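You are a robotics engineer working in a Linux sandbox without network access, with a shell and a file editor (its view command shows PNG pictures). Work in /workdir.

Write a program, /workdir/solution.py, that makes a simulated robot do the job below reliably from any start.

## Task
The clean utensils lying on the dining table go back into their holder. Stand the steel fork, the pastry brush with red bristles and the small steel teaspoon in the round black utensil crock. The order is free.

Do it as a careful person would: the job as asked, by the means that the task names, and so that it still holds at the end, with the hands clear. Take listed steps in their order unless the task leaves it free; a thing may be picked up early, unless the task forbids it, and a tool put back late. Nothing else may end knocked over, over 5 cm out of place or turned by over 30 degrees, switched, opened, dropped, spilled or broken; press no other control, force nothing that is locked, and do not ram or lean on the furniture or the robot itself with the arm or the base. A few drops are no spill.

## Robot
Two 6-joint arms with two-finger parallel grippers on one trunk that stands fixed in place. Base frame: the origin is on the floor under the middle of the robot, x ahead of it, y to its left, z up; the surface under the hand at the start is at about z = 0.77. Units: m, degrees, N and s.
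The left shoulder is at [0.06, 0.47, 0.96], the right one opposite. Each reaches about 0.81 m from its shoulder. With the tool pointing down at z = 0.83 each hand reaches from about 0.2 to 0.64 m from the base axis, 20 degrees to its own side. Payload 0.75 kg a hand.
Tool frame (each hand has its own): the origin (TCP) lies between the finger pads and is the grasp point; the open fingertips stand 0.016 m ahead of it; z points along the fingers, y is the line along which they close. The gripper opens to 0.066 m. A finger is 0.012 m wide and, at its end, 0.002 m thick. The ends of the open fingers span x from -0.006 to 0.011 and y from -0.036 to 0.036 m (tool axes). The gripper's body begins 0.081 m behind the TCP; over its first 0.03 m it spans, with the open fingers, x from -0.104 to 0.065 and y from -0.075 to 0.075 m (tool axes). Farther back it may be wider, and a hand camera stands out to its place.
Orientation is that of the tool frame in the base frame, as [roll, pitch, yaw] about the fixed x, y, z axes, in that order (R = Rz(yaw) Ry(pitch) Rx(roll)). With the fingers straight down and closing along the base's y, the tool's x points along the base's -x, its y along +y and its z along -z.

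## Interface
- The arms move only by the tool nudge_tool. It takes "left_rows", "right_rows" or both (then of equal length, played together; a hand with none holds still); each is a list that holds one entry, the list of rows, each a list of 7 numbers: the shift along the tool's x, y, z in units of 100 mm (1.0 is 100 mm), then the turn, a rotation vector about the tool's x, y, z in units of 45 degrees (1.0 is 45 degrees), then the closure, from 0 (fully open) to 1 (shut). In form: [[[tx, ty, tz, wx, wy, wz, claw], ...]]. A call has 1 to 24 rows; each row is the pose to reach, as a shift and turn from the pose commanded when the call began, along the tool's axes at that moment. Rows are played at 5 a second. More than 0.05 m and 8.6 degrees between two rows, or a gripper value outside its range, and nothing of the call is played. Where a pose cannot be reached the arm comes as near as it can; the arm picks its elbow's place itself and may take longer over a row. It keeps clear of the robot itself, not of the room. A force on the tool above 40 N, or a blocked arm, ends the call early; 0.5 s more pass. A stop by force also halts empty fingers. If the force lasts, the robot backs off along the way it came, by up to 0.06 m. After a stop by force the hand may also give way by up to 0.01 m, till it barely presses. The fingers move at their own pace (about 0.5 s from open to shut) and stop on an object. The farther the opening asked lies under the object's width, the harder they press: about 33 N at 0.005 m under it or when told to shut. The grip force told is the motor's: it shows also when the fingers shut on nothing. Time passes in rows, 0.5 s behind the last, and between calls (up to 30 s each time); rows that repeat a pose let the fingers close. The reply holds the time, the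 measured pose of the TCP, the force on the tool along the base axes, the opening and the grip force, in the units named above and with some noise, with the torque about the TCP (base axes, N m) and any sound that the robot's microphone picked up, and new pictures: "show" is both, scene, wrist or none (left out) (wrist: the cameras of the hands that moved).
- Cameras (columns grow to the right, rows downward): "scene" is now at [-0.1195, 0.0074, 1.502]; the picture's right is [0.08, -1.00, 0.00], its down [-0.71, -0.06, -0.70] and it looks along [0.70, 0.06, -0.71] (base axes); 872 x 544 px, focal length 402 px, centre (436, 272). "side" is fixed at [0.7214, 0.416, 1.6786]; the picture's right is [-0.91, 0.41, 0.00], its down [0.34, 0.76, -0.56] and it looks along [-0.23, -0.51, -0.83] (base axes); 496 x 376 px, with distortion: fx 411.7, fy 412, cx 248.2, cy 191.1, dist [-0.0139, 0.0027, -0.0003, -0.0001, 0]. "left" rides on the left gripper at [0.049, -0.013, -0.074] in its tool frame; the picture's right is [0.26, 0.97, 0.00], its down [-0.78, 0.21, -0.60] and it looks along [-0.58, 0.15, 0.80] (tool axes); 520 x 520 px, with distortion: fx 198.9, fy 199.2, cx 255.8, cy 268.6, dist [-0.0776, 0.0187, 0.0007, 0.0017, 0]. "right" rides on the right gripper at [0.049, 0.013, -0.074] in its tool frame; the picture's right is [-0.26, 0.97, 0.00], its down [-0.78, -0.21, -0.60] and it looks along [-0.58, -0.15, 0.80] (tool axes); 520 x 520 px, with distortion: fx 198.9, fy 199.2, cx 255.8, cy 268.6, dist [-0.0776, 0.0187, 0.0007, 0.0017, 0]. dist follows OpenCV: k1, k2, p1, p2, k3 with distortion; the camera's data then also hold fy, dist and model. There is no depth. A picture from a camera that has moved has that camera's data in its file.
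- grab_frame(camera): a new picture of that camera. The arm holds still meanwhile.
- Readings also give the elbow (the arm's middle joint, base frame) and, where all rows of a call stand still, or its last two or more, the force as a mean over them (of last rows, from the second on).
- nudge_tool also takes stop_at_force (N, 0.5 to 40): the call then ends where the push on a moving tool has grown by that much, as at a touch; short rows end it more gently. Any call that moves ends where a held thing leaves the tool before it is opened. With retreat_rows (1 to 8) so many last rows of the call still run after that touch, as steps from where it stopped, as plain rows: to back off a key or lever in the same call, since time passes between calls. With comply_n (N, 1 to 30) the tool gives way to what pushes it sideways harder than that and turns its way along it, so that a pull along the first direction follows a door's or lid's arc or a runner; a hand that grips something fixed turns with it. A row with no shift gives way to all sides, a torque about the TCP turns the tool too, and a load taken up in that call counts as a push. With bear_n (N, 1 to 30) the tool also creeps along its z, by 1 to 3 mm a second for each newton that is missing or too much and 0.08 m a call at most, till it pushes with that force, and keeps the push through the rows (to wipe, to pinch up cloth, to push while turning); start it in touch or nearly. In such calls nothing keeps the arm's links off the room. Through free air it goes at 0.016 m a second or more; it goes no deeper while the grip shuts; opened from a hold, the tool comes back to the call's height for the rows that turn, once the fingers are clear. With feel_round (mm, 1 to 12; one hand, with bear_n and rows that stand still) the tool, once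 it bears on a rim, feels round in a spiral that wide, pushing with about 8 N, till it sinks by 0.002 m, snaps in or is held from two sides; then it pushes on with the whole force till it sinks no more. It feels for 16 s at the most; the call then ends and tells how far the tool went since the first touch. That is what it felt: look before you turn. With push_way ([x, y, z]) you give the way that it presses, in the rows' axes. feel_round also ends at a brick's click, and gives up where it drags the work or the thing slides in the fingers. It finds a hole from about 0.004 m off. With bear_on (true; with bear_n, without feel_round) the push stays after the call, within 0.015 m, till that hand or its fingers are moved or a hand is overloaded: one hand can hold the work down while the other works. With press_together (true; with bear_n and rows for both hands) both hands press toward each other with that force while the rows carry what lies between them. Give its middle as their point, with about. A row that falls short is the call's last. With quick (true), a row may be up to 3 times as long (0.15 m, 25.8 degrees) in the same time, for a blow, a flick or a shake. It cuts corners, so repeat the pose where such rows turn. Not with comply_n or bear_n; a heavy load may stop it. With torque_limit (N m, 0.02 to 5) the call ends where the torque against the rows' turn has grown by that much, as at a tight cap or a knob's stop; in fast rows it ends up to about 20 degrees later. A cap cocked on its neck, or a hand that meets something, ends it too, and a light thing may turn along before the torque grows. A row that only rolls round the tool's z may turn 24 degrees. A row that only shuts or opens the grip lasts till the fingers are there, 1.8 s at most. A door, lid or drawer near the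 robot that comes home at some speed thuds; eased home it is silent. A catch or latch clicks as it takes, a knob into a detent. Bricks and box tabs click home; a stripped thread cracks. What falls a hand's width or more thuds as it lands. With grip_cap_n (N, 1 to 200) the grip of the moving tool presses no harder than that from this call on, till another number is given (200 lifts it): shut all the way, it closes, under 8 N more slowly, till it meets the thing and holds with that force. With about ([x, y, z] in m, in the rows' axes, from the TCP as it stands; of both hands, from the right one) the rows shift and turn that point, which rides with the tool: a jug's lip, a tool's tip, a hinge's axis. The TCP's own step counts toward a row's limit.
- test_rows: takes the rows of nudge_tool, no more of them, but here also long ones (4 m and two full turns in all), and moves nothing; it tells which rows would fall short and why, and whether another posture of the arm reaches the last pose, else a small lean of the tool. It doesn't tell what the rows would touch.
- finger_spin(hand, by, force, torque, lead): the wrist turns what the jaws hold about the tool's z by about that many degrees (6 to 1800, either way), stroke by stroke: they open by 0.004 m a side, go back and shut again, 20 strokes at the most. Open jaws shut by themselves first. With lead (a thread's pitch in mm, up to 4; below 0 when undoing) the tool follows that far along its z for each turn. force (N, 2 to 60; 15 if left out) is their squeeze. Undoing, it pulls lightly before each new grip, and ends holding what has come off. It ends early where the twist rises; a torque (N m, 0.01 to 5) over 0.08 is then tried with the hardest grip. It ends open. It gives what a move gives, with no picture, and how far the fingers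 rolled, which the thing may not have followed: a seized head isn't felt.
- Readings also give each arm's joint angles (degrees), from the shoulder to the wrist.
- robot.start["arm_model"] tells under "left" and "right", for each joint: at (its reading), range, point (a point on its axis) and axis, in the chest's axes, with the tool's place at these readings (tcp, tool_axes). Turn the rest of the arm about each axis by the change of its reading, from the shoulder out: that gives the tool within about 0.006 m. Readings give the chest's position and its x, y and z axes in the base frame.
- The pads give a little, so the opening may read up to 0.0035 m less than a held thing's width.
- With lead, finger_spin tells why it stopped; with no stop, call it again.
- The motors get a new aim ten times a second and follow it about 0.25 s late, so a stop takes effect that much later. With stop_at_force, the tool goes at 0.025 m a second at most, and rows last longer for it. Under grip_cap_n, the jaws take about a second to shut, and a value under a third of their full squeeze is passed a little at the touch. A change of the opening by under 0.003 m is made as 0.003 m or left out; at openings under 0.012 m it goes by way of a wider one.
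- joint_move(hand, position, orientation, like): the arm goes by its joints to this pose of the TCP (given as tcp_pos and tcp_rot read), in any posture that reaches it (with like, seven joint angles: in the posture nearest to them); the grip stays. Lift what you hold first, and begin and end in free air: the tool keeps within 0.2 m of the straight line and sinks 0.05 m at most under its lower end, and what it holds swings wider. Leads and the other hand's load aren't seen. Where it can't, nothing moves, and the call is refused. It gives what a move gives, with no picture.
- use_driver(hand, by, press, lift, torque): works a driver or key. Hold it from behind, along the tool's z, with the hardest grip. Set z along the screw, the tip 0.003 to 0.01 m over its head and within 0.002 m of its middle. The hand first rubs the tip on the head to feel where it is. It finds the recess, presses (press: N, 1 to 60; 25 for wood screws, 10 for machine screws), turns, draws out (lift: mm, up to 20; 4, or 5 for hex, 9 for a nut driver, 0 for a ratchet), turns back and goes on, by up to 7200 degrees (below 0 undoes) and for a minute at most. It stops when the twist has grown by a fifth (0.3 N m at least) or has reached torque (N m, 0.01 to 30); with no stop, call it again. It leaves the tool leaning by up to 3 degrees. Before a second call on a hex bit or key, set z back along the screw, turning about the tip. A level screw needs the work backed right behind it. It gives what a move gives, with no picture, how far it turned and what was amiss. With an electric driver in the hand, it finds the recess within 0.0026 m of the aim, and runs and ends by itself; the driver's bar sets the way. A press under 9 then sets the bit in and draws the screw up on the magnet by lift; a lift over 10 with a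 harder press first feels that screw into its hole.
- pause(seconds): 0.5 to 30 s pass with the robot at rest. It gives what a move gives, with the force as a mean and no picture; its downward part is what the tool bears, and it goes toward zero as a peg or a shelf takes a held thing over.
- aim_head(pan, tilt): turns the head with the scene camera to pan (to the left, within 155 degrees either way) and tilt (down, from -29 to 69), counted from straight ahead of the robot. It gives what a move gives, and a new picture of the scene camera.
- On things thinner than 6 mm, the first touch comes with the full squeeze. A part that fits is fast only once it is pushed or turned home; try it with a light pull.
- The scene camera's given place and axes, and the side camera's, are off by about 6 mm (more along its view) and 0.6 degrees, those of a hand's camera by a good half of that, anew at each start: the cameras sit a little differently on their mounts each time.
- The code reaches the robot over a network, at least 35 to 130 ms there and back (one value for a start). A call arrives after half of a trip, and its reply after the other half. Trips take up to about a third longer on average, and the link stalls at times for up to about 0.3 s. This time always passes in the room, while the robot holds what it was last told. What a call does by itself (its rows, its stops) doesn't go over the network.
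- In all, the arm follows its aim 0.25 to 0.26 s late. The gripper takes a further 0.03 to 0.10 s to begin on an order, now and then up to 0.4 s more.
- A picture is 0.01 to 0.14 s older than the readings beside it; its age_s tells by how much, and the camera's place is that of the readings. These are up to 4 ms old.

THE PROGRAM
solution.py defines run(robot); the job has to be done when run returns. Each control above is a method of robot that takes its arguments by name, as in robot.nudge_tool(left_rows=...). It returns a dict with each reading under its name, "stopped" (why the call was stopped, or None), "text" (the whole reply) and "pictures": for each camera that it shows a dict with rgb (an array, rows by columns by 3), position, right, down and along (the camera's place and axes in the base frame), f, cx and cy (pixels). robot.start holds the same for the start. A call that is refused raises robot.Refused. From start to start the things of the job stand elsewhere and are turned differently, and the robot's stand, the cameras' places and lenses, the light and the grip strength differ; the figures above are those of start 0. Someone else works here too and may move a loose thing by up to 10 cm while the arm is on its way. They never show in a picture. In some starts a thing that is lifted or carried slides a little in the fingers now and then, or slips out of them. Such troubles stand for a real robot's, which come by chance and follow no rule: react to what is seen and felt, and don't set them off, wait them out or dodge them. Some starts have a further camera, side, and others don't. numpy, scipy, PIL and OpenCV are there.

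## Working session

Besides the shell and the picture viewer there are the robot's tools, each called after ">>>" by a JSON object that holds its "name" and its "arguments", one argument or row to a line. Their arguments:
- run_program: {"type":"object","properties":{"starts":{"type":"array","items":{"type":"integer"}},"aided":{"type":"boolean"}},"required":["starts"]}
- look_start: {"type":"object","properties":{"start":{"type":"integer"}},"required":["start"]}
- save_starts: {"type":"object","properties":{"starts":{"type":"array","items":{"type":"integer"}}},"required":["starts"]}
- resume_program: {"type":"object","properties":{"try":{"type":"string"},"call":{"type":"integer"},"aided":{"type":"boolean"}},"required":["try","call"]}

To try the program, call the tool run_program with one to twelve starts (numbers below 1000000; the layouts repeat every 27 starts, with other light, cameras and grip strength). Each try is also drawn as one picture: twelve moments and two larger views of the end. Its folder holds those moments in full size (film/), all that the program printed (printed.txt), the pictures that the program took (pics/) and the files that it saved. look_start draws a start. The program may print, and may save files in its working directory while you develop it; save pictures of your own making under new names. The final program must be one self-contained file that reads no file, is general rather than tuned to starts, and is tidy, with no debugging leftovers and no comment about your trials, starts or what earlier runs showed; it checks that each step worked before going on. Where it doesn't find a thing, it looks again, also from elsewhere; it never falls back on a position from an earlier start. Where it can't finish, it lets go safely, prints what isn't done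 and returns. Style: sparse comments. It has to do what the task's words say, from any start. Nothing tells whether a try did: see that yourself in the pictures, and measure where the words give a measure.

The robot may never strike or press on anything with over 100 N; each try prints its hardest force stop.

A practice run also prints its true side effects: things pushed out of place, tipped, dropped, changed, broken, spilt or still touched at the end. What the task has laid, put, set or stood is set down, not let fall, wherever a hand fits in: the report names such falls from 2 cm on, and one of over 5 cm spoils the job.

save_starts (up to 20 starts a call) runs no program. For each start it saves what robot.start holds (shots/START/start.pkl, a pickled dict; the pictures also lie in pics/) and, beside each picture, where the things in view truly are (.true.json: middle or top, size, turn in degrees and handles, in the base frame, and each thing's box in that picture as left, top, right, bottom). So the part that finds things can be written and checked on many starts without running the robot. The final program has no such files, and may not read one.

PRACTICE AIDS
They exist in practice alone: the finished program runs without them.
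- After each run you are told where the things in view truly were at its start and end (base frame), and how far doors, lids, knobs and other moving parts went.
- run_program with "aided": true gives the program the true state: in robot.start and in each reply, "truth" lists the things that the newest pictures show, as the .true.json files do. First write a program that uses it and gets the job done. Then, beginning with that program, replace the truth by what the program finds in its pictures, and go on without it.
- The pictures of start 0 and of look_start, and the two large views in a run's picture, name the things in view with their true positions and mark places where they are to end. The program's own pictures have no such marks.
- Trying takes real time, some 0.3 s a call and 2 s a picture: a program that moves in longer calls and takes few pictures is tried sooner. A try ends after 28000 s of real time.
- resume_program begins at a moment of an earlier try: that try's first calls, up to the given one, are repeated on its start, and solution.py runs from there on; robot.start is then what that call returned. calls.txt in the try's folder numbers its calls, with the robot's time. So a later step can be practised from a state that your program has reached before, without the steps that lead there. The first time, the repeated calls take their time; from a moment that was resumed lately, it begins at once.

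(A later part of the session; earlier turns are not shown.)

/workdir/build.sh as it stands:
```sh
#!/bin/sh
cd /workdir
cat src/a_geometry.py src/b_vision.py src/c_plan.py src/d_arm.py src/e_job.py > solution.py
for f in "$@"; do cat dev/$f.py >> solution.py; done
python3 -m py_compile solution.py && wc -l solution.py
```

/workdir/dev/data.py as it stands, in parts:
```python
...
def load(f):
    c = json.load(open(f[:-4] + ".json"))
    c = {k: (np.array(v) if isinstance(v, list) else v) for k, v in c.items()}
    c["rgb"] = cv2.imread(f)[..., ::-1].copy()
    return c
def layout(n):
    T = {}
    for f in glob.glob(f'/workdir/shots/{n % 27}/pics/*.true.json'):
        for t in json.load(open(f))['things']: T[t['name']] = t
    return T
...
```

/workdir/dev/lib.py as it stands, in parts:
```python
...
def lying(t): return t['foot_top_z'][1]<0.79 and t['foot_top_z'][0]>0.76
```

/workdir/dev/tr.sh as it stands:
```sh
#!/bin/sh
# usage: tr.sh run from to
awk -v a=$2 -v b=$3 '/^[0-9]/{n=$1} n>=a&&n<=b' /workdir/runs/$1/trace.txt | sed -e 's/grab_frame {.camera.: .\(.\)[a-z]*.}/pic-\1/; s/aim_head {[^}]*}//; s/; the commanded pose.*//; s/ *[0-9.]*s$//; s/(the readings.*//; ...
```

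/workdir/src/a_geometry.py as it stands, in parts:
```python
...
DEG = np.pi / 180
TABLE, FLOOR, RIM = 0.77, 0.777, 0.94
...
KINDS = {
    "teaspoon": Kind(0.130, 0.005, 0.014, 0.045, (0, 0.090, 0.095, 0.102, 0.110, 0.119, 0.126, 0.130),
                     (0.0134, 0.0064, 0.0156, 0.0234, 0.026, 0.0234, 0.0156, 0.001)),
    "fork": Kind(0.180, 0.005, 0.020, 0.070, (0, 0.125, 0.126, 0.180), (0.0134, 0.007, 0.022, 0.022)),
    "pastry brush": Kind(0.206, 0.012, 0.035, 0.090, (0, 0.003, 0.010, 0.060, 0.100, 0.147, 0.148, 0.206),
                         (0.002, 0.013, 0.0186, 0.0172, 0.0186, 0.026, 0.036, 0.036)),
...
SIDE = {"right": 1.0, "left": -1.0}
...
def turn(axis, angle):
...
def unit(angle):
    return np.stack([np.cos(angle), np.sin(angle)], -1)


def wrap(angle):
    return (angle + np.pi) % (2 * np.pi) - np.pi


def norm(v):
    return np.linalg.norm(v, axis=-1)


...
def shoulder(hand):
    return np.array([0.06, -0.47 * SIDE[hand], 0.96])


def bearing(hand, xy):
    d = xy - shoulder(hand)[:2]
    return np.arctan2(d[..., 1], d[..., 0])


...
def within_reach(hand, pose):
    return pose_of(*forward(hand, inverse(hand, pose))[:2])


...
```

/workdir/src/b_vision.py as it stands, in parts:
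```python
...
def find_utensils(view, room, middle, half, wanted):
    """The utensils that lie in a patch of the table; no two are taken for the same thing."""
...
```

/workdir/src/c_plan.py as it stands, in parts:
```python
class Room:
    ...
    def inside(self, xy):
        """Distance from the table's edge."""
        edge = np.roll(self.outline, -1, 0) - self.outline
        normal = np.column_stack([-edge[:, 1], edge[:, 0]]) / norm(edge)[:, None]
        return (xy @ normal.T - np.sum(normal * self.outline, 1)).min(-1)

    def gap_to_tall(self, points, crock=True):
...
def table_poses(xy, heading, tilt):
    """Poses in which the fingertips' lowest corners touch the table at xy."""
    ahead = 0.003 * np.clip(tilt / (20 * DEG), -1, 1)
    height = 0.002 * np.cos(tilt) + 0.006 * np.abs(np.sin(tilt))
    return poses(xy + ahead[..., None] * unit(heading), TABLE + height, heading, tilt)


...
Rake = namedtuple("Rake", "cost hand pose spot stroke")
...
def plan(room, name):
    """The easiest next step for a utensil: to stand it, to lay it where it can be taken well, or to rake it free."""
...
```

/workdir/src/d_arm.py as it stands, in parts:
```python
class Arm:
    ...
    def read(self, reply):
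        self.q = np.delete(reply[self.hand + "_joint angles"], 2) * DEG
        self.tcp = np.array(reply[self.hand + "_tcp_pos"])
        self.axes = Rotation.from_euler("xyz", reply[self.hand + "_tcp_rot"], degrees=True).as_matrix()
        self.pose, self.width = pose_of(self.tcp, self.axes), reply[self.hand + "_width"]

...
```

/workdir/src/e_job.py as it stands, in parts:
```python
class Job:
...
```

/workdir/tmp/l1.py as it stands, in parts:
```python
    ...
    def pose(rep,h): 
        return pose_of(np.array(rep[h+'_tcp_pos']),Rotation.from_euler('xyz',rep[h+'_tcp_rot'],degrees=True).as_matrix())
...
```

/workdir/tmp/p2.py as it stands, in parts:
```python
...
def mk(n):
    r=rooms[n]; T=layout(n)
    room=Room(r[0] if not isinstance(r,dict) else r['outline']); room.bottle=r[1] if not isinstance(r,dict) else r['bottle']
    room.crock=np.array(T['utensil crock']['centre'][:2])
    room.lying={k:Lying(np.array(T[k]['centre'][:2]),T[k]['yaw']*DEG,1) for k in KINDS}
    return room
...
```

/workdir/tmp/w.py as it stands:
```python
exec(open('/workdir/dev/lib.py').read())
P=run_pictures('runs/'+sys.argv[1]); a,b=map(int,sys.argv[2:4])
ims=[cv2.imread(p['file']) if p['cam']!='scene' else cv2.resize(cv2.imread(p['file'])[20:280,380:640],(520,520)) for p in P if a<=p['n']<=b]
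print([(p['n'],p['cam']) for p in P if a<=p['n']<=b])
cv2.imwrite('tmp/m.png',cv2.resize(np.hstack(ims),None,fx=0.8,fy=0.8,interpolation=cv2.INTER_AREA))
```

```bash
cd /workdir; cat dev/lib.py; cat tmp/p2.py; cat src/b_vision.py
```

```text
import sys; sys.path[:0]=['/workdir','/workdir/dev']
from data import *
from mont import mont
for _f in ('a_geometry','b_vision','c_plan'):
    exec(compile(open(f'/workdir/src/{_f}.py').read(),_f,'exec'))
def scene_files():
    import re
    out=[(int(re.search(r'start(\d+)',f).group(1)),f) for f in sorted(glob.glob('/workdir/runs/010_start*/pics/003_scene.png'))]
    return out+[(n,f'/workdir/shots/{n}/pics/000_scene.png') for n in range(40)]
def draw(im,view,pts,col,closed=True):
    cv2.polylines(im,[np.round(project(view,pts)*8).astype(np.int32)],closed,col,1,cv2.LINE_AA,3)
def ring(c,r,z): return np.column_stack([c+r*unit(np.linspace(0,6.283,40)),np.full(40,z)])
def wrist_view(p):
    v=load(p['file']); h=p['cam']; st=p['state']
    R=Rotation.from_euler('xyz',st[h+'_tcp_rot'],degrees=True).as_matrix(); t=np.array(st[h+'_tcp_pos'])
    v['fingers']=t+finger_solids(st[h+'_width'])@R.T; v['pose']=pose_of(t,R); v['jaws']=R[:2,1]
    return v
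def lying(t): return t['foot_top_z'][1]<0.79 and t['foot_top_z'][0]>0.76
exec(open('/workdir/dev/lib.py').read())
import time
rooms=pickle.load(open('/workdir/dev/rooms.pkl','rb'))
def mk(n):
    r=rooms[n]; T=layout(n)
    room=Room(r[0] if not isinstance(r,dict) else r['outline']); room.bottle=r[1] if not isinstance(r,dict) else r['bottle']
    room.crock=np.array(T['utensil crock']['centre'][:2])
    room.lying={k:Lying(np.array(T[k]['centre'][:2]),T[k]['yaw']*DEG,1) for k in KINDS}
    return room
if __name__=='__main__':
  for n in map(int,sys.argv[1:]):
    room=mk(n); print('== %d r %.3f'%(n,norm(room.crock-shoulder('right')[:2])))
    for name in KINDS:
        s='  %s '%name[:2]
        for _ in range(4):
            t0=time.time(); p=plan(room,name)
            if p is None: s+='NO PLAN'; break
            if isinstance(p,Rake):
                th=room.lying[name]; room.lying[name]=th._replace(middle=th.middle+p.stroke); s+='[rake] '; continue
            g=p.grasp; th=room.lying[name]
            s+='[%.1fs %s c%.1f/%.1f t%.0f b%.0f sk%.0f in%.0f r%.3f'%(time.time()-t0,g.hand[0],p.cost,g.cost,g.pose[4]/DEG,g.hold.angle/DEG,wrap(g.pose[3]-th.yaw+np.pi*(g.hold.angle<0))/DEG,g.hold.inset*1000,norm(wrist_offset(g.hand,g.pose)))
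            park=np.array([0.27,-0.45*SIDE[g.hand],1.12,0,0,0])
            try:
                route(room,g.hand,park,g.pose+0.09*UP,0.066)
                if p.taker:
                    c,pose=staging(room,g,p.taker,p.angles); yaw=pose[3]+np.pi*(g.hold.angle<0)
                    route(room,g.hand,g.pose+0.035*UP,pose+0.035*UP,0.012,g.hold)
                    room.lying[name]=Lying(pose[:2]+(KINDS[name].length/2-g.hold.inset)*unit(yaw),yaw,1); s+=' ->(%.2f %.2f %.0f)] '%(*room.lying[name].middle,wrap(yaw)/DEG)
                else:
                    r=release(room,g.hand,g.hold); q=inverse(g.hand,r.pose); foot=placed(g.hand,q,load_points(g.hold))[-1]
                    t0=time.time(); path=route(room,g.hand,g.pose+0.04*UP,r.top,0.012,g.hold)
                    s+='] rel c%.1f wall%.0f th%.0f lam%.0f off%.0f fall%.0f reach%.3f q%s %.1fs'%(r.cost,wrap(np.arctan2(*r.upper[::-1])-bearing(g.hand,room.crock))/DEG,r.pose[4]/DEG,(r.pose[4]+g.hold.angle)/DEG,norm(foot[:2]-room.crock)*1000,(foot[2]-FLOOR)*1000,norm(wrist_offset(g.hand,r.pose)),np.round(q[3:]/DEG).astype(int),time.time()-t0)
                    room.standing[name]=r; del room.lying[name]
                    route(room,g.hand,r.top,park,0.03)
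                    break
            except Trouble as e: s+=' TROUBLE %s'%e; break
        print(s,flush=True)


def project(view, points):
    d = points - view["position"]
    depth = np.maximum(d @ view["along"], 1e-3)
    x, y = d @ view["right"] / depth, d @ view["down"] / depth
    k1, k2, p1, p2, k3 = view.get("dist", np.zeros(5))
    r2 = np.minimum(x * x + y * y, 5.0)
    gain = 1 + r2 * (k1 + r2 * (k2 + r2 * k3))
    x, y = x * gain + 2 * p1 * x * y + p2 * (r2 + 2 * x * x), y * gain + p1 * (r2 + 2 * y * y) + 2 * p2 * x * y
    return np.stack([view["f"] * x + view["cx"], view.get("fy", view["f"]) * y + view["cy"]], -1)


def sample(image, pixels):
    """The image at these pixels, NaN outside it."""
    flat = pixels.reshape(-1, pixels.shape[-2], 2).astype(np.float32)
    values = cv2.remap(image.astype(np.float32), flat, None, cv2.INTER_LINEAR, borderValue=(np.nan,) * 4)
    return values.reshape(pixels.shape[:-1] + image.shape[2:])


def plane(middle, half, step, z=TABLE):
    x, y = [m + np.arange(-h, h + step / 2, step) for m, h in zip(middle, half)]
    return np.stack(np.broadcast_arrays(x[:, None], y[None], z), -1)


def redness(rgb):
    return (rgb[..., 0] - 2 * rgb[..., 1] + rgb[..., 2]) / (rgb.sum(-1) + 15)


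def largest_blob(mask, radius):
    disc = cv2.getStructuringElement(cv2.MORPH_ELLIPSE, (2 * radius + 1,) * 2)
    labels, count = ndimage.label(cv2.morphologyEx(mask.astype(np.uint8), cv2.MORPH_OPEN, disc))
    return labels == 1 + np.argmax(np.bincount(labels.ravel())[1:]) if count else labels > 0


def table_outline(front, middle, half, depth):
    angle = np.linspace(90, 270, 31) * DEG
    straight = np.linspace(front + depth, 1.1, 6)[1:]
    x = np.concatenate([straight[::-1], front + depth * (1 + np.cos(angle)), straight])
    return np.column_stack([x, middle + half * np.concatenate([np.ones(5), np.sin(angle), -np.ones(5)])])


def find_table(view):
    """Counter-clockwise outline of the red-brown table top with its rounded end."""
    red = np.clip(redness(cv2.GaussianBlur(view["rgb"].astype(np.float32), (0, 0), 2)), -0.02, 0.12)

    def contrast(shape, offsets):
        front, middle, half, depth = shape
        rings = np.array([table_outline(front - d, middle, half + d, depth + d) for d in (*-offsets, *offsets)])
        inner, outer = np.split(sample(red, project(view, np.insert(rings, 2, TABLE, -1))), 2)
        return np.nan_to_num(inner - outer).mean()

    shapes = itertools.product(np.arange(0.2, 0.42, 0.02), np.arange(-0.4, 0.41, 0.02), [0.5], [0.4])
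    shape = max(shapes, key=lambda s: contrast(s, np.array([0.015, 0.04])))
    fit = optimize.minimize(lambda s: -contrast(s, np.array([0.008, 0.016, 0.03])), shape, method="Nelder-Mead",
                            options={"initial_simplex": shape + 0.02 * np.eye(5, 4), "xatol": 1e-3})
    return table_outline(*fit.x + [EDGE_FACE, 0, -0.005, -EDGE_FACE])


def find_bottle(view, room):
    """Foot of the yellow bottle that stands among the utensils."""
    points = plane((0.7, 0), (0.45, 0.7), 0.003)
    rgb = np.nan_to_num(sample(cv2.GaussianBlur(view["rgb"].astype(np.float32), (0, 0), 1), project(view, points)))
    blob = largest_blob((redness(rgb) < -0.09) & (room.inside(points[..., :2]) > 0), 3)
    if blob.sum() < 60:
        return None
    seen = points[blob][:, :2]
    away = seen.mean(0) - view["position"][:2]
    away /= norm(away)
    return seen.mean(0) + away * (np.percentile((seen - seen.mean(0)) @ away, 1) + 0.02)


def circle(centre, radius, angle=np.linspace(2 * np.pi, 0, 48, False)):
    """Points round a level circle, clockwise from above."""
    return np.asarray(centre)[..., None, :] + radius * np.insert(unit(angle), 2, 0, -1)


def silhouette(view, solid, margin):
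    hull = cv2.convexHull(np.clip(project(view, solid), -3000, 3000).astype(np.int32))
    mask = cv2.fillConvexPoly(np.zeros(view["rgb"].shape[:2], np.uint8), hull, 1)
    return (cv2.dilate if margin > 0 else cv2.erode)(mask, np.ones((2 * abs(margin) + 1,) * 2)) > 0


def shades(view):
    """Brightness, redness and their local spread in units of a faint edge; NaN behind the hand's own fingers."""
    rgb = cv2.GaussianBlur(view["rgb"].astype(np.float32), (0, 0), 0.7)
    maps = np.dstack([np.log(rgb.mean(-1) + 8) / 0.6, redness(rgb) / 0.05])
    maps = np.dstack([maps, cv2.blur(cv2.morphologyEx(maps, cv2.MORPH_GRADIENT, np.ones((7, 7))).sum(-1), (5, 5))])
    for finger in view.get("fingers", ()):
        maps[silhouette(view, finger, 4)] = np.nan
    return maps


def across_outline(view, maps, outline, reach):
    """The maps so many pixels inside and outside closed outlines that run clockwise from above."""
    pixels = project(view, outline)
    tangent = np.roll(pixels, -1, -2) - np.roll(pixels, 1, -2)
    inward = tangent[..., ::-1] * [-1, 1] / (norm(tangent)[..., None] + 1e-9)
    return sample(maps, pixels + reach * inward), sample(maps, pixels - reach * inward)


def saturate(contrast):
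    return np.nan_to_num(contrast ** 2 / (1 + contrast ** 2), nan=UNSEEN)


def climb(score, start, steps, rounds):
    """Pattern search for the parameters with the highest score."""
    moves = np.column_stack(grid(*[(0, -1, 1)] * len(start))) * steps
    best = np.array(start, float)
    for _ in range(rounds):
        for _ in range(6):
            scores = score(best + moves)
            best = best + moves[scores.argmax()]
            if scores.argmax() == 0:
                break
        moves = moves / 2
    return best, scores.max()


def find_crock(view, middle, half):
    """The middle of the dark crock as seen from afar, and how well it shows."""
    maps = shades(view)
    pixel = norm(view["position"] - [*middle, RIM]) / view["f"]

    def darker(outline, reach):
        inside, outside = across_outline(view, maps, outline, reach)
        return saturate(1.2 * np.maximum(outside - inside, 0)[..., 0])

    def score(places, reach):
        towards = view["position"] - places
        near_half = np.arctan2(towards[:, 1:2], towards[:, :1]) + np.linspace(85, -85, 12) * DEG
        foot = circle(places - [0, 0, RIM - TABLE], CROCK_BASE, near_half)
        sides = np.linspace(circle(places, CROCK_TOP, near_half), foot, 10, axis=1)[:, :-1]
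        wall = darker(np.concatenate([sides[:, :, 0], foot, sides[:, ::-1, -1]], 1), reach + 1)[:, 1:-1]
        mouth = darker(circle(places, MOUTH), reach)
        return 0.6 * mouth.mean(-1) + 0.4 * wall.mean(-1) - 500 * (places[:, 2] - RIM) ** 2

    places = plane(middle, half, 0.008, RIM).reshape(-1, 3)
    place, _ = climb(lambda p: score(p, 0.008 / pixel), places[score(places, 0.008 / pixel).argmax()], 0.003, 1)
    place, best = climb(lambda p: score(p, max(0.0022 / pixel, 1.2)), place, 0.002, 3)
    return place[:2], best


def find_rim(view, guess):
    """The middle of the crock's rim as the hand's camera sees it from close by, or None if too little of it shows."""
    if view["position"][2] < RIM + 0.06:
        return None
    maps = shades(view)

    def edges(places, reach):
        """How the rim's outer edge shows against the room, and its inner edge against the dark inside."""
        rims = np.array([circle(places, radius, np.linspace(2 * np.pi, 0, 72, False)) for radius in (CROCK_TOP, MOUTH)])
        inside, outside = across_outline(view, maps, rims, reach)
        contrast = np.maximum(outside - inside, 0)[..., :2].sum(-1)
        contrast[0, np.sum((view["position"] - rims[0]) * (rims[0] - places[:, None]), -1) > 0] = np.nan
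        return contrast ** 2 / (1 + contrast ** 2)

    def score(places, reach):
        astray = norm((places - [*guess, RIM]) * [2, 2, 8])
        return np.nan_to_num(edges(places, reach), nan=0.4).mean((0, 2)) - astray ** 2

    places = np.vstack([plane(guess, (0.036, 0.036), 0.004, RIM + dz).reshape(-1, 3) for dz in (-0.008, 0, 0.008)])
    places = places[np.argsort(-score(places, 7))[:8]]
    fits = [climb(lambda p: score(p, 4) + score(p, 2), place, 0.002, 3) for place in places]
    place = max(fits, key=lambda fit: fit[1])[0]
    shown = edges(place[None], 3)
    return place if np.nansum(shown) > 30 and np.nanmean(shown) > 0.5 else None


def outline_of(kind):
    """Points round the utensil: along it from its middle, and across it."""
    s, half = kind.stations, np.array(kind.widths) / 2
    corners = np.column_stack([np.r_[s, s[::-1], 0] - kind.length / 2, np.r_[half, -half[::-1], half[0]]])
    way = np.append(0, np.cumsum(norm(np.diff(corners, axis=0) * [1, 2])))
    return np.column_stack([np.interp(np.linspace(0, way[-1], 100, False), way, c) for c in corners.T])


def edge_contrast(step, red=False):
    """How much a step from the wood to a utensil shows: steel and the brush's handle are less red."""
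    return np.abs(step[..., 0]) + np.where(red, 0.7 * np.abs(step[..., 1]), np.maximum(-step[..., 1], 0))


def rough_places(view, maps, room, middle, half, step=0.002):
    """For each utensil, places (x, y, yaw) where both of its long edges show, best first."""
    points = plane(middle, (half + 0.11,) * 2, step, TABLE + 0.004)
    flat = sample(maps[..., :2], project(view, points))
    size, border = len(flat), round(0.11 / step)
    centre, inner = np.full(2, (size - 1) / 2), size - 2 * border
    if half > 0.1:
        from_edge = room.inside(points[::4, ::4, :2]).repeat(4, 0).repeat(4, 1)[:size, :size]
        flat[(from_edge < 0.005) | (points[..., 0] > FAR)] = np.nan

    def shifted(image, rows, columns):
        return image[border - 2 + rows:, border + columns:][:inner, :inner]

    found = {name: [] for name in KINDS}
    for yaw in np.arange(0, 180, 4) * DEG:
        spin = turn(2, yaw)[:2, :2]
        turned = cv2.warpAffine(flat, np.column_stack([spin[::-1], centre - spin[::-1] @ centre]), (size, size),
                                flags=cv2.WARP_INVERSE_MAP | cv2.INTER_LINEAR, borderValue=(np.nan,) * 4)
        steps = turned[:-3] - turned[3:]
        left, right = saturate(edge_contrast(steps)), saturate(edge_contrast(-steps))
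        for (name, kind), way in itertools.product(KINDS.items(), (1, -1)):
            s = np.linspace(0.006, min(kind.length - 0.008, 0.165), 16)
            offsets = np.column_stack([way * (s - kind.length / 2), width_at(kind, s) / 2])
            score = sum(np.minimum(shifted(left, r, c), shifted(right, -r, c))
                        for c, r in np.round(offsets / step).astype(int))
            for _ in range(3):
                r, c = np.unravel_index(score.argmax(), score.shape)
                xy = middle + step * spin @ ([c + border, r + border - 0.5] - centre)
                found[name].append((-score[r, c], *xy, yaw + np.pi * (way < 0)))
                score[max(r - 8, 0):r + 9, max(c - 15, 0):c + 16] = 0
    for name, places in found.items():
        found[name] = []
        for _, *place in sorted(places)[:150]:
            if all(norm(np.subtract(place, p)[:2]) > 0.018 or abs(wrap(place[2] - p[2])) > 0.3 for p in found[name]):
                found[name].append(place)
    return found


Lying = namedtuple("Lying", "middle yaw score")


def fit_utensil(view, maps, name, guess, table=TABLE, part=np.inf):
    """Fit the place, turn and apparent size of the utensil's outline, or of this much of its handle, to the edges."""
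    local, brush = outline_of(KINDS[name]), name == "pastry brush"
    weights = local[:, 0] + KINDS[name].length / 2 < part
    ferrule = np.column_stack(grid((0.038, 0.050), (-0.006, 0, 0.006)))

    def score(fits):
        def lay(points):
            flat = fits[:, None, :2] + fits[:, 3, None, None] * points @ turn(2, -fits[:, 2])[:, :2, :2]
            return np.insert(flat, 2, table + KINDS[name].height / 2 + 0.0008, -1)

        inside, outside = across_outline(view, maps, lay(local), 1.5)
        share = edge_contrast(inside - outside, brush & (local[:, 0] > 0.044)) / (1 + (inside + outside)[..., 2] / 2)
        total = np.average(np.nan_to_num(share, nan=UNSEEN), -1, weights * np.where(np.isnan(share), 0.4, 1))
        total -= 2 * (fits[:, 3] - 1) ** 2
        if brush and weights.all():
            handle, head = np.split(sample(maps[..., 1], project(view, lay(ferrule))), 2, -1)
            total += 0.2 * np.tanh(np.nan_to_num(head - handle, nan=2).mean(-1) / 4) - 0.07
        return total

    (x, y, yaw, scale), best = climb(score, [*guess, 1], [0.004, 0.004, 2 * DEG, 0.03], 4)
    # Lying across the view, its apparent size tells its range; lying along it, the handle's end is what counts.
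    across = abs(unit(yaw) @ view.get("jaws", np.zeros(2)))
    shift = across * ([x, y] - view["position"][:2]) / scale + (1 - across) * KINDS[name].length / 2 * unit(yaw)
    return Lying([x, y] + (1 - scale) * shift, yaw, best)


def refine(view, name, known, table, by_end):
    """Fit a utensil anew in a close view; by_end places it lengthwise by the end of its handle alone."""
    maps, half = shades(view), KINDS[name].length / 2

    def best(thing, shifts, part):
        guesses = thing.middle + np.array(shifts) @ turn(2, -thing.yaw)[:2, :2]
        fits = [fit_utensil(view, maps, name, [*xy, thing.yaw], table, part) for xy in guesses]
        return max(fits, key=lambda fit: fit.score)

    whole = best(known, [(0, 0), (0, 0.005), (0, -0.005), (0.012, 0), (-0.012, 0)], np.inf)
    if not by_end:
        return whole
    end = best(whole, [(s, 0) for s in np.arange(-0.025, 0.011, 0.005)], 0.04)
    middle = end.middle + half * (unit(known.yaw) - unit(end.yaw))
    # Glare may hide all but the handle's end.
    if whole.score < PART_SHOWS < end.score and norm(middle - known.middle) < 0.02:
        return Lying(middle, known.yaw, end.score)
    along = unit(whole.yaw) * (end.score > PART_SHOWS - 0.04)
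    return whole._replace(middle=whole.middle + along * ((end.middle - whole.middle) @ along))


def find_utensils(view, room, middle, half, wanted):
    """The utensils that lie in a patch of the table; no two are taken for the same thing."""
    maps = shades(view)
    if view["position"][2] > RIM + 0.1:
        for centre, radius, top in ((room.crock, CROCK_TOP + 0.004, RIM), (room.bottle, 0.022, BOTTLE_TOP)):
            if centre is not None:
                maps[silhouette(view, np.vstack([circle([*centre, z], radius) for z in (TABLE, top)]), 1)] = np.nan
    options = []
    for name, places in rough_places(view, maps, room, np.array(middle), half).items():
        options.append([(0, name, None)])
        for fit in (fit_utensil(view, maps, name, place) for place in places[:16]):
            gain = fit.score - SHOWS - 0.07 * (name not in wanted)
            gain -= 0.03 * sum(norm(fit.middle - xy) < 0.03 for xy in room.misses)
            if known := room.lying.get(name):
                near = np.exp(-(norm(fit.middle - known.middle) / 0.04) ** 2)
                gain += 0.05 * near * max(np.cos(fit.yaw - known.yaw), 0.5)
            if gain > 0:
                options[-1].append((gain, name, fit))

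    def apart(a, b):
        d = (b.middle - a.middle) @ turn(2, a.yaw)[:2, :2]
        return abs(d[0]) > 0.11 or abs(d[1]) > 0.018 or abs(np.sin(a.yaw - b.yaw)) > 0.35

    def possible(choice):
        return all(apart(*pair) for pair in itertools.combinations([fit for _, _, fit in choice if fit], 2))

    best = max(filter(possible, itertools.product(*options)), key=lambda choice: sum(gain for gain, _, _ in choice))
    return {name: fit for _, name, fit in best if fit}
```

```bash
cd /workdir; cat > tmp/q2.py <<'E'
exec(open('/workdir/tmp/p2.py').read().split("if __name__")[0])
import json
room=mk(17); room.lying={}
for n in ('003','015','035','058','154','173'):
    v=load(f'runs/041_start611/pics/{n}_scene.png')
    f=find_utensils(v,room,(0.55,room.middle),0.5,['teaspoon'])
    th=f['teaspoon']; print(n,np.round(th.middle,3),round(wrap(th.yaw)/DEG), round(norm(th.middle-shoulder('left')[:2]),3))
    room.lying={'teaspoon':th}
    p=plan(room,'teaspoon'); print('   ',p and (round(p.cost,1),np.round(p.pose[:3],3),np.round(p.pose[3:]/DEG),np.round(p.spot,3),np.round(p.stroke,3)))
    if p: room.failed.append(p.pose)
E
python3 tmp/q2.py; python3 - <<'E'
import sys; sys.path[:0]=['/workdir/dev']
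from data import *
import numpy as np
for n in range(27):
    T=layout(n)
    s=''
    for k in ('teaspoon','fork','pastry brush'):
        c=np.array(T[k]['centre'][:2]); r=min(np.hypot(*(c-[0.06,y])) for y in (0.47,-0.47))
        s+=' %s (%.2f %.2f) r%.3f%s'%(k[:2],*c,r,'*' if r>0.62 else ' ')
    print(n,s)
E
```

```text
003 [0.719 0.31 ] 68 0.678
    (np.float64(-0.1), array([0.737, 0.302, 0.775]), array([330.,  38.,   0.]), array([-0.   , -0.017]), array([-0.093,  0.038]))
015 [0.782 0.313] 81 0.739
    (np.float64(8.2), array([0.791, 0.348, 0.776]), array([345.,  48.,   0.]), array([0.036, 0.   ]), array([-0.022,  0.056]))
035 [0.783 0.316] 81 0.739
    (np.float64(8.5), array([0.794, 0.369, 0.776]), array([345.,  48.,   0.]), array([0.055, 0.   ]), array([-0.021,  0.056]))
058 [0.783 0.316] 81 0.739
    (np.float64(10.0), array([0.795, 0.369, 0.776]), array([345.,  48.,   0.]), array([0.055, 0.   ]), array([-0.021,  0.056]))
154 [0.783 0.316] 81 0.739
    (np.float64(11.5), array([0.794, 0.369, 0.776]), array([345.,  48.,   0.]), array([0.055, 0.   ]), array([-0.021,  0.056]))
173 [0.784 0.316] 79 0.74
    None
0  te (0.55 0.20) r0.558  fo (0.58 -0.17) r0.605  pa (0.49 0.03) r0.617 
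1  te (0.56 0.19) r0.574  fo (0.46 -0.10) r0.541  pa (0.62 0.06) r0.694*
2  te (0.43 0.15) r0.491  fo (0.50 -0.08) r0.588  pa (0.62 0.09) r0.677*
3  te (0.58 0.29) r0.546  fo (0.62 -0.04) r0.701* pa (0.49 0.14) r0.537 
4  te (0.43 0.23) r0.443  fo (0.38 -0.15) r0.454  pa (0.41 0.09) r0.516 
5  te (0.66 0.37) r0.606  fo (0.64 0.12) r0.678* pa (0.43 0.23) r0.445 
6  te (0.66 0.21) r0.651* fo (0.41 -0.03) r0.568  pa (0.62 0.07) r0.691*
7  te (0.50 0.11) r0.567  fo (0.47 -0.11) r0.546  pa (0.55 0.01) r0.673*
8  te (0.58 0.23) r0.573  fo (0.46 -0.09) r0.551  pa (0.55 0.07) r0.630*
9  te (0.62 0.30) r0.583  fo (0.43 -0.04) r0.570  pa (0.51 0.10) r0.577 
10  te (0.48 0.27) r0.463  fo (0.44 -0.06) r0.554  pa (0.56 0.08) r0.630*
11  te (0.41 0.14) r0.481  fo (0.46 -0.02) r0.604  pa (0.44 0.06) r0.564 
12  te (0.69 0.25) r0.663* fo (0.41 0.12) r0.496  pa (0.49 0.21) r0.500 
13  te (0.55 0.22) r0.547  fo (0.61 -0.06) r0.683* pa (0.65 0.11) r0.691*
14  te (0.53 0.15) r0.569  fo (0.59 -0.15) r0.621* pa (0.43 -0.03) r0.576 
15  te (0.54 0.10) r0.608  fo (0.43 -0.15) r0.489  pa (0.61 -0.04) r0.697*
16  te (0.49 0.23) r0.487  fo (0.45 0.07) r0.562  pa (0.68 0.14) r0.703*
17  te (0.71 0.31) r0.668* fo (0.47 0.01) r0.616  pa (0.48 0.15) r0.525 
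18  te (0.64 0.18) r0.646* fo (0.53 0.08) r0.613  pa (0.46 0.15) r0.513 
19  te (0.67 0.32) r0.629* fo (0.46 -0.03) r0.598  pa (0.57 0.13) r0.614 
20  te (0.49 0.23) r0.490  fo (0.61 0.04) r0.697* pa (0.60 0.10) r0.652*
21  te (0.62 0.26) r0.602  fo (0.55 -0.08) r0.625* pa (0.47 0.04) r0.591 
22  te (0.52 0.27) r0.498  fo (0.43 -0.05) r0.563  pa (0.63 0.11) r0.673*
23  te (0.58 0.14) r0.616  fo (0.55 -0.20) r0.557  pa (0.49 -0.04) r0.611 
24  te (0.53 0.25) r0.521  fo (0.65 0.08) r0.704* pa (0.49 0.12) r0.551 
25  te (0.56 0.17) r0.585  fo (0.48 -0.18) r0.515  pa (0.54 -0.07) r0.629*
26  te (0.44 0.28) r0.427  fo (0.37 -0.05) r0.519  pa (0.44 0.13) r0.516 
```

```bash
cd /workdir; cat > tmp/mv.py <<'E'
import sys,glob,pickle,os; sys.path[:0]=['/workdir/dev']
import numpy as np
n=0
for f in sorted(glob.glob('runs/0[2-4]*/log.pkl')):
    try: L=pickle.load(open(f,'rb'))
    except Exception as e: continue
    seq=[]
    for c in L:
        T=c['reply'].get('truth')
        if T is None: continue
        T=T['things'] if isinstance(T,dict) else T
        if c['name'] in('grab_frame','aim_head'): seq.append((c['n'],c['where'],{t['name']:np.array(t['centre']) for t in T}))
    if not seq: continue
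    n+=1
    last={};touched=set()
    for k,w,T in seq:
        for name,c in T.items():
            if name in last and name in('teaspoon','fork','pastry brush','utensil crock'):
                k0,w0,c0=last[name]
                d=c-c0
                if np.hypot(*d[:2])>0.02 and abs(d[2])<0.004 and c[2]<0.79 and ('sight' in w or 'close_in' in w or ('close_in' in w0 and 'look_closely' in w) ):
                    r=lambda c:min(np.hypot(*(c[:2]-[0.06,y])) for y in (0.47,-0.47))
                    print(f.split('/')[1],k,name[:2],np.round(d[:2],3),'r %.3f->%.3f'%(r(c0),r(c)),w[-40:])
            last[name]=(k,w,c)
print(n)
E
python3 tmp/mv.py
```

```text
038_start566 29 te [ 0.055 -0.019] r 0.588->0.626 ce>stand>pick>close_in>look_closely>look
038_start568 28 te [-0.041 -0.058] r 0.548->0.559 ce>stand>pick>close_in>look_closely>look
039_start572 8 te [0.049 0.067] r 0.606->0.647 ce>relay>pick>close_in>look_closely>look
039_start573 8 te [-0.056 -0.024] r 0.651->0.611 ce>relay>pick>close_in>look_closely>look
040_start70001 74 fo [-0.03 -0.05] r 0.616->0.578 ce>stand>pick>close_in>look_closely>look
040_start70006 57 fo [0.057 0.013] r 0.563->0.611 ce>stand>pick>close_in>look_closely>look
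040_start70009 7 te [ 0.036 -0.034] r 0.585->0.634 ce>relay>pick>close_in>look_closely>look
040_start70010 7 te [-0.034 -0.079] r 0.427->0.440 ce>relay>pick>close_in>look_closely>look
042_start611 7 te [ 0.029 -0.011] r 0.668->0.699 advance>rake>close_in>look_closely>look
121
```

```bash
cd /workdir; nproc; cat > tmp/mc.py <<'E'
exec(open('/workdir/tmp/p2.py').read().split("if __name__")[0])
from multiprocessing import Pool
def case(a):
    n,name,ang,d=a
    room=mk(n); names=list(KINDS); 
    for o in names[:names.index(name)]: del room.lying[o]
    th=room.lying[name]; mid=th.middle+d*unit(ang*DEG)
    r=min(norm(mid-shoulder(h)[:2]) for h in SIDE)
    if r<0.66: return a,r,'near',0
    body=mid+np.linspace(-.5,.5,7)[:,None]*KINDS[name].length*unit(th.yaw)
    if room.gap_to_tall(np.insert(body,2,TABLE,-1)).min()<0.005 or room.inside(body).min()<0.0: return a,r,'blocked',0
    room.lying[name]=th._replace(middle=mid+[0.008,0])
    p=plan(room,name)
    if p is None: return a,r,'none',0
    if isinstance(p,Rake): return a,r,('rake' if abs(p.spot[1])>0 else 'on')+'%d'%round(p.pose[4]/DEG),p.cost
    return a,r,'grasp',p.grasp.cost
if __name__=='__main__':
    C=[(n,name,ang,0.08) for n in range(27) for name in KINDS for ang in range(0,360,30)]
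    R=Pool(4).map(case,C,8)
    pickle.dump(R,open('tmp/mc.pkl','wb'))
    from collections import Counter
    for name in KINDS: print(name,Counter(k for a,r,k,c in R if a[1]==name))
    for a,r,k,c in R:
        if k=='none' or k.startswith('on') or (k!='near' and c>7): print(a,round(r,3),k,round(c,1))
E
OMP_NUM_THREADS=1 timeout 570 python3 tmp/mc.py
```

```text
2
teaspoon Counter({'near': 281, 'grasp': 27, 'none': 6, 'on38': 3, 'rake38': 3, 'blocked': 3, 'rake48': 1})
fork Counter({'near': 265, 'grasp': 27, 'on38': 9, 'blocked': 7, 'on48': 7, 'none': 5, 'on-35': 4})
pastry brush Counter({'near': 236, 'grasp': 61, 'blocked': 12, 'on38': 12, 'on48': 1, 'none': 1, 'rake38': 1})
(0, 'fork', 0, 0.08) 0.675 on-35 -1.0
(0, 'fork', 30, 0.08) 0.685 none 0
(0, 'fork', 60, 0.08) 0.675 on-35 -0.8
(1, 'pastry brush', 300, 0.08) 0.754 on38 -3.3
(2, 'pastry brush', 0, 0.08) 0.745 on48 4.1
(2, 'pastry brush', 30, 0.08) 0.716 on38 0.1
(2, 'pastry brush', 330, 0.08) 0.757 none 0
(3, 'fork', 30, 0.08) 0.781 on38 -2.7
(3, 'fork', 60, 0.08) 0.744 on38 -1.2
(3, 'fork', 300, 0.08) 0.695 on-35 -1.2
(3, 'fork', 330, 0.08) 0.736 on38 -0.3
(5, 'teaspoon', 0, 0.08) 0.685 on38 0.9
(5, 'fork', 0, 0.08) 0.748 on38 -0.1
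(5, 'fork', 270, 0.08) 0.723 on38 -0.2
(5, 'fork', 300, 0.08) 0.749 on48 3.9
(5, 'fork', 330, 0.08) 0.758 on48 4.8
(8, 'pastry brush', 0, 0.08) 0.694 on38 -2.4
(8, 'pastry brush', 300, 0.08) 0.705 on38 -2.3
(8, 'pastry brush', 330, 0.08) 0.709 on38 -4.2
(10, 'pastry brush', 0, 0.08) 0.695 on38 -0.5
(10, 'pastry brush', 30, 0.08) 0.664 on38 -1.2
(10, 'pastry brush', 300, 0.08) 0.705 on38 -0.7
(10, 'pastry brush', 330, 0.08) 0.709 on38 0.4
(12, 'teaspoon', 0, 0.08) 0.739 none 0
(12, 'teaspoon', 270, 0.08) 0.694 on38 1.3
(12, 'teaspoon', 300, 0.08) 0.726 none 0
(13, 'fork', 0, 0.08) 0.748 on38 -0.4
(13, 'fork', 300, 0.08) 0.678 on48 3.5
(13, 'fork', 330, 0.08) 0.718 none 0
(13, 'pastry brush', 0, 0.08) 0.76 on38 -2.5
(14, 'fork', 330, 0.08) 0.664 none 0
(15, 'pastry brush', 0, 0.08) 0.761 on38 -2.1
(17, 'teaspoon', 0, 0.08) 0.746 none 0
(17, 'teaspoon', 30, 0.08) 0.728 none 0
(17, 'teaspoon', 270, 0.08) 0.692 on38 0.8
(17, 'teaspoon', 300, 0.08) 0.726 none 0
(17, 'teaspoon', 330, 0.08) 0.745 none 0
(18, 'teaspoon', 0, 0.08) 0.718 grasp 10.1
(18, 'fork', 330, 0.08) 0.692 on-35 -0.7
(20, 'fork', 0, 0.08) 0.762 on38 -0.5
(20, 'fork', 30, 0.08) 0.731 on38 -2.2
(20, 'fork', 270, 0.08) 0.701 on48 2.7
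(20, 'fork', 300, 0.08) 0.739 on48 4.0
(20, 'fork', 330, 0.08) 0.776 on48 2.8
(22, 'pastry brush', 0, 0.08) 0.741 on38 -3.4
(24, 'fork', 30, 0.08) 0.744 none 0
(24, 'fork', 60, 0.08) 0.704 on38 0.3
(24, 'fork', 270, 0.08) 0.751 on48 4.5
(24, 'fork', 300, 0.08) 0.776 none 0
```

```bash
cd /workdir; for f in runs/0[2-4]*/trace.txt; do grep -A40 -E '^# plan -?[0-9.]+ (left|right) \[' $f | grep -E '^# (plan -?[0-9.]+ (left|right) \[|survey)' | sed "s|^|$(basename $(dirname $f)) |" | cut -c1-190; done
```

```text
024_start233 # plan -0.1397 left [0.7339 0.2990 0.7753 h-30 t38] [-0.     -0.0172] [-0.0926  0.0379]
024_start233 # survey [ 0.6665 -0.1345] {te(0.630 0.350 y79 s0.43) fo(0.480 0.013 y67 s0.60) pa(0.488 0.149 y172 s0.62)} 0.6784
024_start240 # plan 0.2785 left [0.6724 0.1600 0.7753 h-45 t38] [0.0756 0.    ] [-0.0679  0.0734]
024_start240 # survey [ 0.712  -0.1645] {fo(0.625 0.145 y100 s0.52) pa(0.482 0.132 y-4 s0.59)} 0.6347
031_start314 # plan -0.1810 left [0.7340 0.3043 0.7753 h-30 t38] [-0.     -0.0172] [-0.0926  0.0379]
031_start314 # survey [ 0.664  -0.1315] {te(0.632 0.354 y87 s0.54) fo(0.477 0.016 y67 s0.59) pa(0.489 0.153 y172 s0.56)} 0.7078
032_start348 # plan 0.9193 left [0.6825 0.1497 0.7753 h-45 t38] [0.0756 0.    ] [-0.0229  0.0973]
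032_start348 # survey [ 0.7215 -0.175 ] {fo(0.645 0.164 y74 s0.56) pa(0.508 0.119 y-4 s0.54)} 0.6807
036_start557 # plan -0.1469 left [0.7355 0.3018 0.7753 h-30 t38] [-0.     -0.0172] [-0.0921  0.0391]
036_start557 # survey [ 0.6665 -0.132 ] {te(0.803 0.342 y67 s0.53) fo(0.479 0.015 y67 s0.59) pa(0.490 0.152 y172 s0.62)} 0.6698
036_start564 # plan 0.4115 left [0.6611 0.1635 0.7753 h-60 t38] [0.0756 0.    ] [-0.0698  0.0716]
036_start564 # survey [ 0.711  -0.1565] {fo(0.639 0.094 y75 s0.57) pa(0.493 0.129 y-3 s0.52)} 0.7105
036_start564 # plan 0.5511 left [0.6537 0.1402 0.7753 h-45 t38] [0.0504 0.    ] [-0.0259  0.0966]
036_start564 # survey [ 0.711  -0.1565] {fo(0.616 0.174 y75 s0.55) pa(0.478 0.130 y-4 s0.54)} 0.7102
037_start557 # plan 7.9466 left [0.7718 0.2866 0.7758 h0 t48] [-0.0546  0.    ] [-0.0993 -0.0118]
037_start557 # survey [ 0.6665 -0.133 ] {te(0.804 0.342 y67 s0.53) fo(0.401 0.311 y-124 s0.39)} 0.6167
037_start557 # plan 9.4053 left [0.7785 0.3028 0.7758 h0 t48] [-0.0364  0.    ] [-0.0993 -0.0118]
037_start557 # survey [ 0.6665 -0.133 ] {te(0.804 0.342 y67 s0.53) fo(0.403 0.314 y-124 s0.39)} 0.6147
037_start557 # plan 10.8949 left [0.7784 0.3028 0.7758 h0 t48] [-0.0364  0.    ] [-0.0993 -0.0118]
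037_start557 # survey [ 0.6665 -0.133 ] {te(0.804 0.342 y67 s0.53)} 0.6147
037_start557 # plan 12.3950 left [0.7784 0.3028 0.7758 h0 t48] [-0.0364  0.    ] [-0.0993 -0.0118]
037_start557 # survey [ 0.6665 -0.133 ] {te(0.804 0.342 y67 s0.52)} 0.6134
037_start557 # plan 13.9023 left [0.7785 0.3030 0.7758 h0 t48] [-0.0364  0.    ] [-0.0993 -0.0118]
037_start557 # survey [ 0.6665 -0.133 ] {te(0.804 0.342 y67 s0.53)} 0.6160
037_start557 # plan 15.3950 left [0.7784 0.3028 0.7758 h0 t48] [-0.0364  0.    ] [-0.0993 -0.0118]
037_start557 # survey [ 0.6665 -0.133 ] {te(0.804 0.342 y67 s0.53) fo(0.402 0.313 y-124 s0.39)} 0.6119
037_start557 # survey [ 0.666 -0.133] {te(0.804 0.343 y67 s0.53) fo(0.406 0.320 y-126 s0.38)} 0.6150
037_start557 # plan 16.9024 left [0.7785 0.3030 0.7758 h0 t48] [-0.0364  0.    ] [-0.0993 -0.0118]
037_start557 # survey [ 0.6665 -0.133 ] {te(0.804 0.342 y67 s0.53)} 0.6169
037_start557 # plan 18.4729 left [0.7718 0.2862 0.7758 h0 t48] [-0.0546  0.    ] [-0.0993 -0.0122]
037_start557 # survey [ 0.6665 -0.133 ] {te(0.804 0.343 y66 s0.52)} 0.6137
037_start557 # plan 19.8610 left [0.7711 0.2867 0.7758 h0 t48] [-0.0546  0.    ] [-0.0994 -0.0113]
037_start557 # survey [ 0.6665 -0.133 ] {te(0.804 0.343 y67 s0.52)} 0.6164
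037_start557 # plan 20.5078 left [0.7860 0.3193 0.7758 h-15 t48] [-0.0182  0.    ] [-0.0071  0.0596]
037_start557 # survey [ 0.6665 -0.133 ] {te(0.804 0.342 y67 s0.52)} 0.6147
037_start557 # plan 21.3987 left [0.7712 0.2861 0.7758 h0 t48] [-0.0546  0.    ] [-0.0993 -0.0118]
037_start557 # survey [ 0.6665 -0.133 ] {te(0.804 0.342 y67 s0.52)} 0.6144
037_start557 # plan 21.9530 left [0.7854 0.3187 0.7758 h-15 t48] [-0.0182  0.    ] [-0.0071  0.0596]
037_start557 # survey [ 0.6665 -0.133 ] {te(0.804 0.343 y67 s0.52)} 0.6155
038_start348 # plan 0.9526 left [0.6825 0.1490 0.7753 h-45 t38] [0.0756 0.    ] [-0.0225  0.0974]
038_start348 # survey [ 0.723 -0.175] {fo(0.644 0.167 y72 s0.55) pa(0.508 0.119 y-4 s0.54)} 0.6780
038_start564 # plan 0.2263 left [0.6608 0.1630 0.7753 h-60 t38] [0.0756 0.    ] [-0.0698  0.0716]
038_start564 # survey [ 0.711  -0.1565] {fo(0.642 0.096 y77 s0.56) pa(0.486 0.129 y-4 s0.52)} 0.7083
038_start564 # plan 0.3298 left [0.6558 0.1426 0.7753 h-45 t38] [0.0504 0.    ] [-0.0284  0.0959]
038_start564 # survey [ 0.7115 -0.157 ] {fo(0.619 0.174 y79 s0.56) pa(0.479 0.129 y-4 s0.52)} 0.7032
040_start70008 # plan 0.3526 left [0.6567 0.1298 0.7753 h-45 t38] [0.0504 0.    ] [-0.0233  0.0972]
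040_start70008 # survey [ 0.7085 -0.168 ] {fo(0.623 0.170 y73 s0.52) pa(0.488 0.122 y-5 s0.53)} 0.6114
042_start611 # plan -0.0944 left [0.7366 0.3011 0.7753 h-30 t38] [-0.     -0.0172] [-0.0926  0.0379]
042_start611 # survey [ 0.6685 -0.1385] {te(0.796 0.279 y60 s0.53) fo(0.476 0.009 y67 s0.59) pa(0.490 0.149 y172 s0.59)} 0.6716
```

```bash
cd /workdir; cat > dev/e14.py <<'E'


REACH = 0.603
_N = [0]


def plan(room, name):
    _N[0] += 1
    if _N[0] > 1:
        raise SystemExit
    th = room.lying[name]
    spot = np.array([-0.03, -0.017])
    start = th.middle + turn(2, th.yaw)[:2, :2] @ spot
    h = bearing("left", start)
    return Rake(0.0, "left", within_reach("left", table_poses(start, h, np.array(51 * DEG))), spot, -0.09 * unit(h))


_run2 = run


def run(robot):
    try:
        _run2(robot)
    except SystemExit:
        pass
E
./build.sh harness e14; sed -n 1,22p runs/042_start611/calls.txt
```

```text
1390 solution.py
1 2.0 s joint_move
2 3.7 s joint_move
3 4.9 s aim_head
4 13.1 s nudge_tool
5 13.2 s grab_frame
6 17.0 s nudge_tool
7 17.1 s grab_frame
8 18.8 s nudge_tool
9 21.1 s nudge_tool
10 22.5 s nudge_tool
11 23.7 s nudge_tool
12 24.9 s nudge_tool
13 26.1 s nudge_tool
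14 30.2 s nudge_tool
15 34.2 s nudge_tool
16 36.4 s nudge_tool
17 40.9 s nudge_tool
18 41.7 s joint_move
19 42.9 s aim_head
20 50.9 s nudge_tool
21 51.0 s grab_frame
22 54.5 s nudge_tool
```

>>> {"name": "resume_program", "arguments": {
  "try": "042_start611",
  "call": 19,
  "aided": true
}}

```text
start 611: the program ran to its end; ended at 64 s after 8 calls; force stops 0; side effects: none; picture: runs/043_start611/film.png
truly, at the start (base frame, m): teaspoon middle [0.708, 0.308, 0.772], turned 71.0 degrees; utensil crock middle [0.657, -0.135, 0.855], turned 13.0 degrees; pastry brush middle [0.476, 0.15, 0.776], turned 172.0 degrees; fork middle [0.473, 0.013, 0.772], turned 67.0 degrees
truly, at the end (base frame, m): teaspoon middle [0.784, 0.279, 0.772], turned 63.0 degrees; utensil crock middle [0.657, -0.135, 0.855], turned 13.0 degrees; pastry brush middle [0.476, 0.15, 0.776], turned 172.0 degrees; fork middle [0.473, 0.013, 0.772], turned 67.0 degrees
teaspoon: it is not where it was seen
```

```bash
cd /workdir; dev/tr.sh 043_start611 0 40; ls runs/043_start611/pics; python3 tmp/w.py 043_start611 0 100
```

```text
1 survey te [0.784, 0.279, 0.772] y63 z[0.77, 0.775]
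# survey [ 0.6685 -0.1385] {te(0.796 0.279 y60 s0.53) fo(0.476 0.008 y67 s0.58) pa(0.490 0.149 y172 s0.59)} 0.6712
# plan 0.0000 left [0.7937 0.2455 0.7759 h-17 t51] [-0.03 -0.017] [-0.0861 0.0263]
2 advance>rake>sight>travel l t51 r14 [0.5647 0.3309 1.0159] h-11 t33.5 l0.3 F18 w0.0659 g0
3 advance>rake>sight>travel l t54 r14 [0.7941 0.2449 0.8608] h-17 t50.8 l0.2 F20 w0.0659 g0 miss [ 0.4 -0.6 -5.2] 
4 advance>rake>sight>look pic-l te [0.784, 0.279, 0.772] y63 z[0.77, 0.775]
# sight None
5 clear_hands>travel l t59 r14 [0.5792 0.3165 1.0258] h-15 t41.9 l0.0 F9 w0.0659 g0
6 clear_hands>travel l t62 r14 [0.2700 0.4499 1.1198] h0 t0.6 l-0.1 F12 w0.0659 g0 miss [ 0. -0.1 -0.2] 
7 clear_hands>rest_at>hop l t63 r0 [0.2695 0.4500 1.1194] h0 t0.2 l-0.1 F3 w0.0659 g0
8 survey te [0.784, 0.279, 0.772] y63 z[0.77, 0.775]
# survey [ 0.6685 -0.1385] {te(0.796 0.279 y60 s0.53) fo(0.476 0.008 y67 s0.58) pa(0.490 0.149 y172 s0.59)} 0.6709
026_scene.json
026_scene.png
027_scene.json
027_scene.png
031_left.json
031_left.png
036_scene.json
036_scene.png
[(1, 'scene'), (4, 'left'), (8, 'scene')]
```

View /workdir/tmp/m.png

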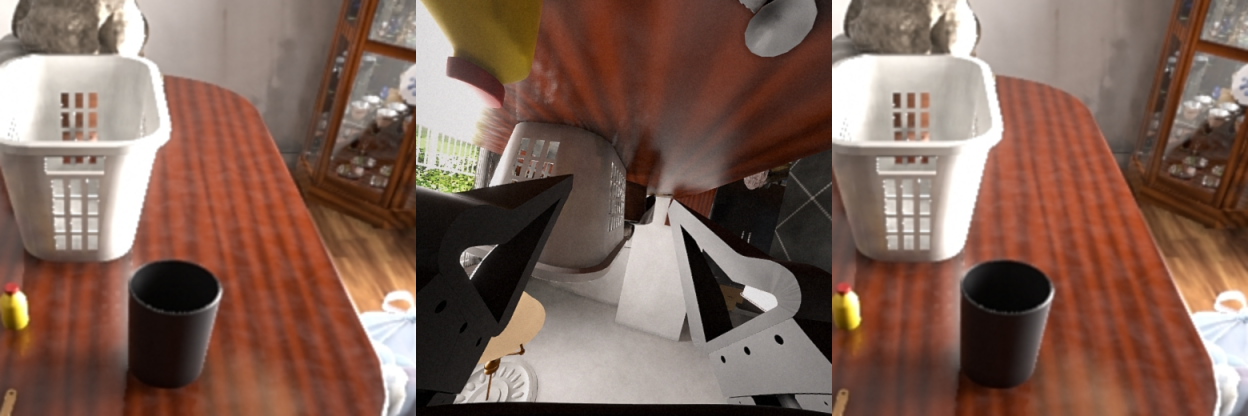

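```bash
cd /workdir; cat >> dev/e14.py <<'E'


_sight = Job.sight


def _s(self, arm, name, pose):
    pose = pose.copy()
    pose[4] = min(pose[4], 35 * DEG)
    _sight(self, arm, name, within_reach(arm.hand, pose))


Job.sight = _s
E
./build.sh harness e14
```

```text
1402 solution.py
```

>>> {"name": "resume_program", "arguments": {
  "try": "042_start611",
  "call": 19,
  "aided": true
}}

```text
start 611: the program ran to its end; ended at 63 s after 8 calls; force stops 0; side effects: none; picture: runs/044_start611/film.png
truly, at the start (base frame, m): teaspoon middle [0.708, 0.308, 0.772], turned 71.0 degrees; utensil crock middle [0.657, -0.135, 0.855], turned 13.0 degrees; pastry brush middle [0.476, 0.15, 0.776], turned 172.0 degrees; fork middle [0.473, 0.013, 0.772], turned 67.0 degrees
truly, at the end (base frame, m): teaspoon middle [0.784, 0.279, 0.772], turned 63.0 degrees; utensil crock middle [0.657, -0.135, 0.855], turned 13.0 degrees; pastry brush middle [0.476, 0.15, 0.776], turned 172.0 degrees; fork middle [0.473, 0.013, 0.772], turned 67.0 degrees
teaspoon: it is not where it was seen
```

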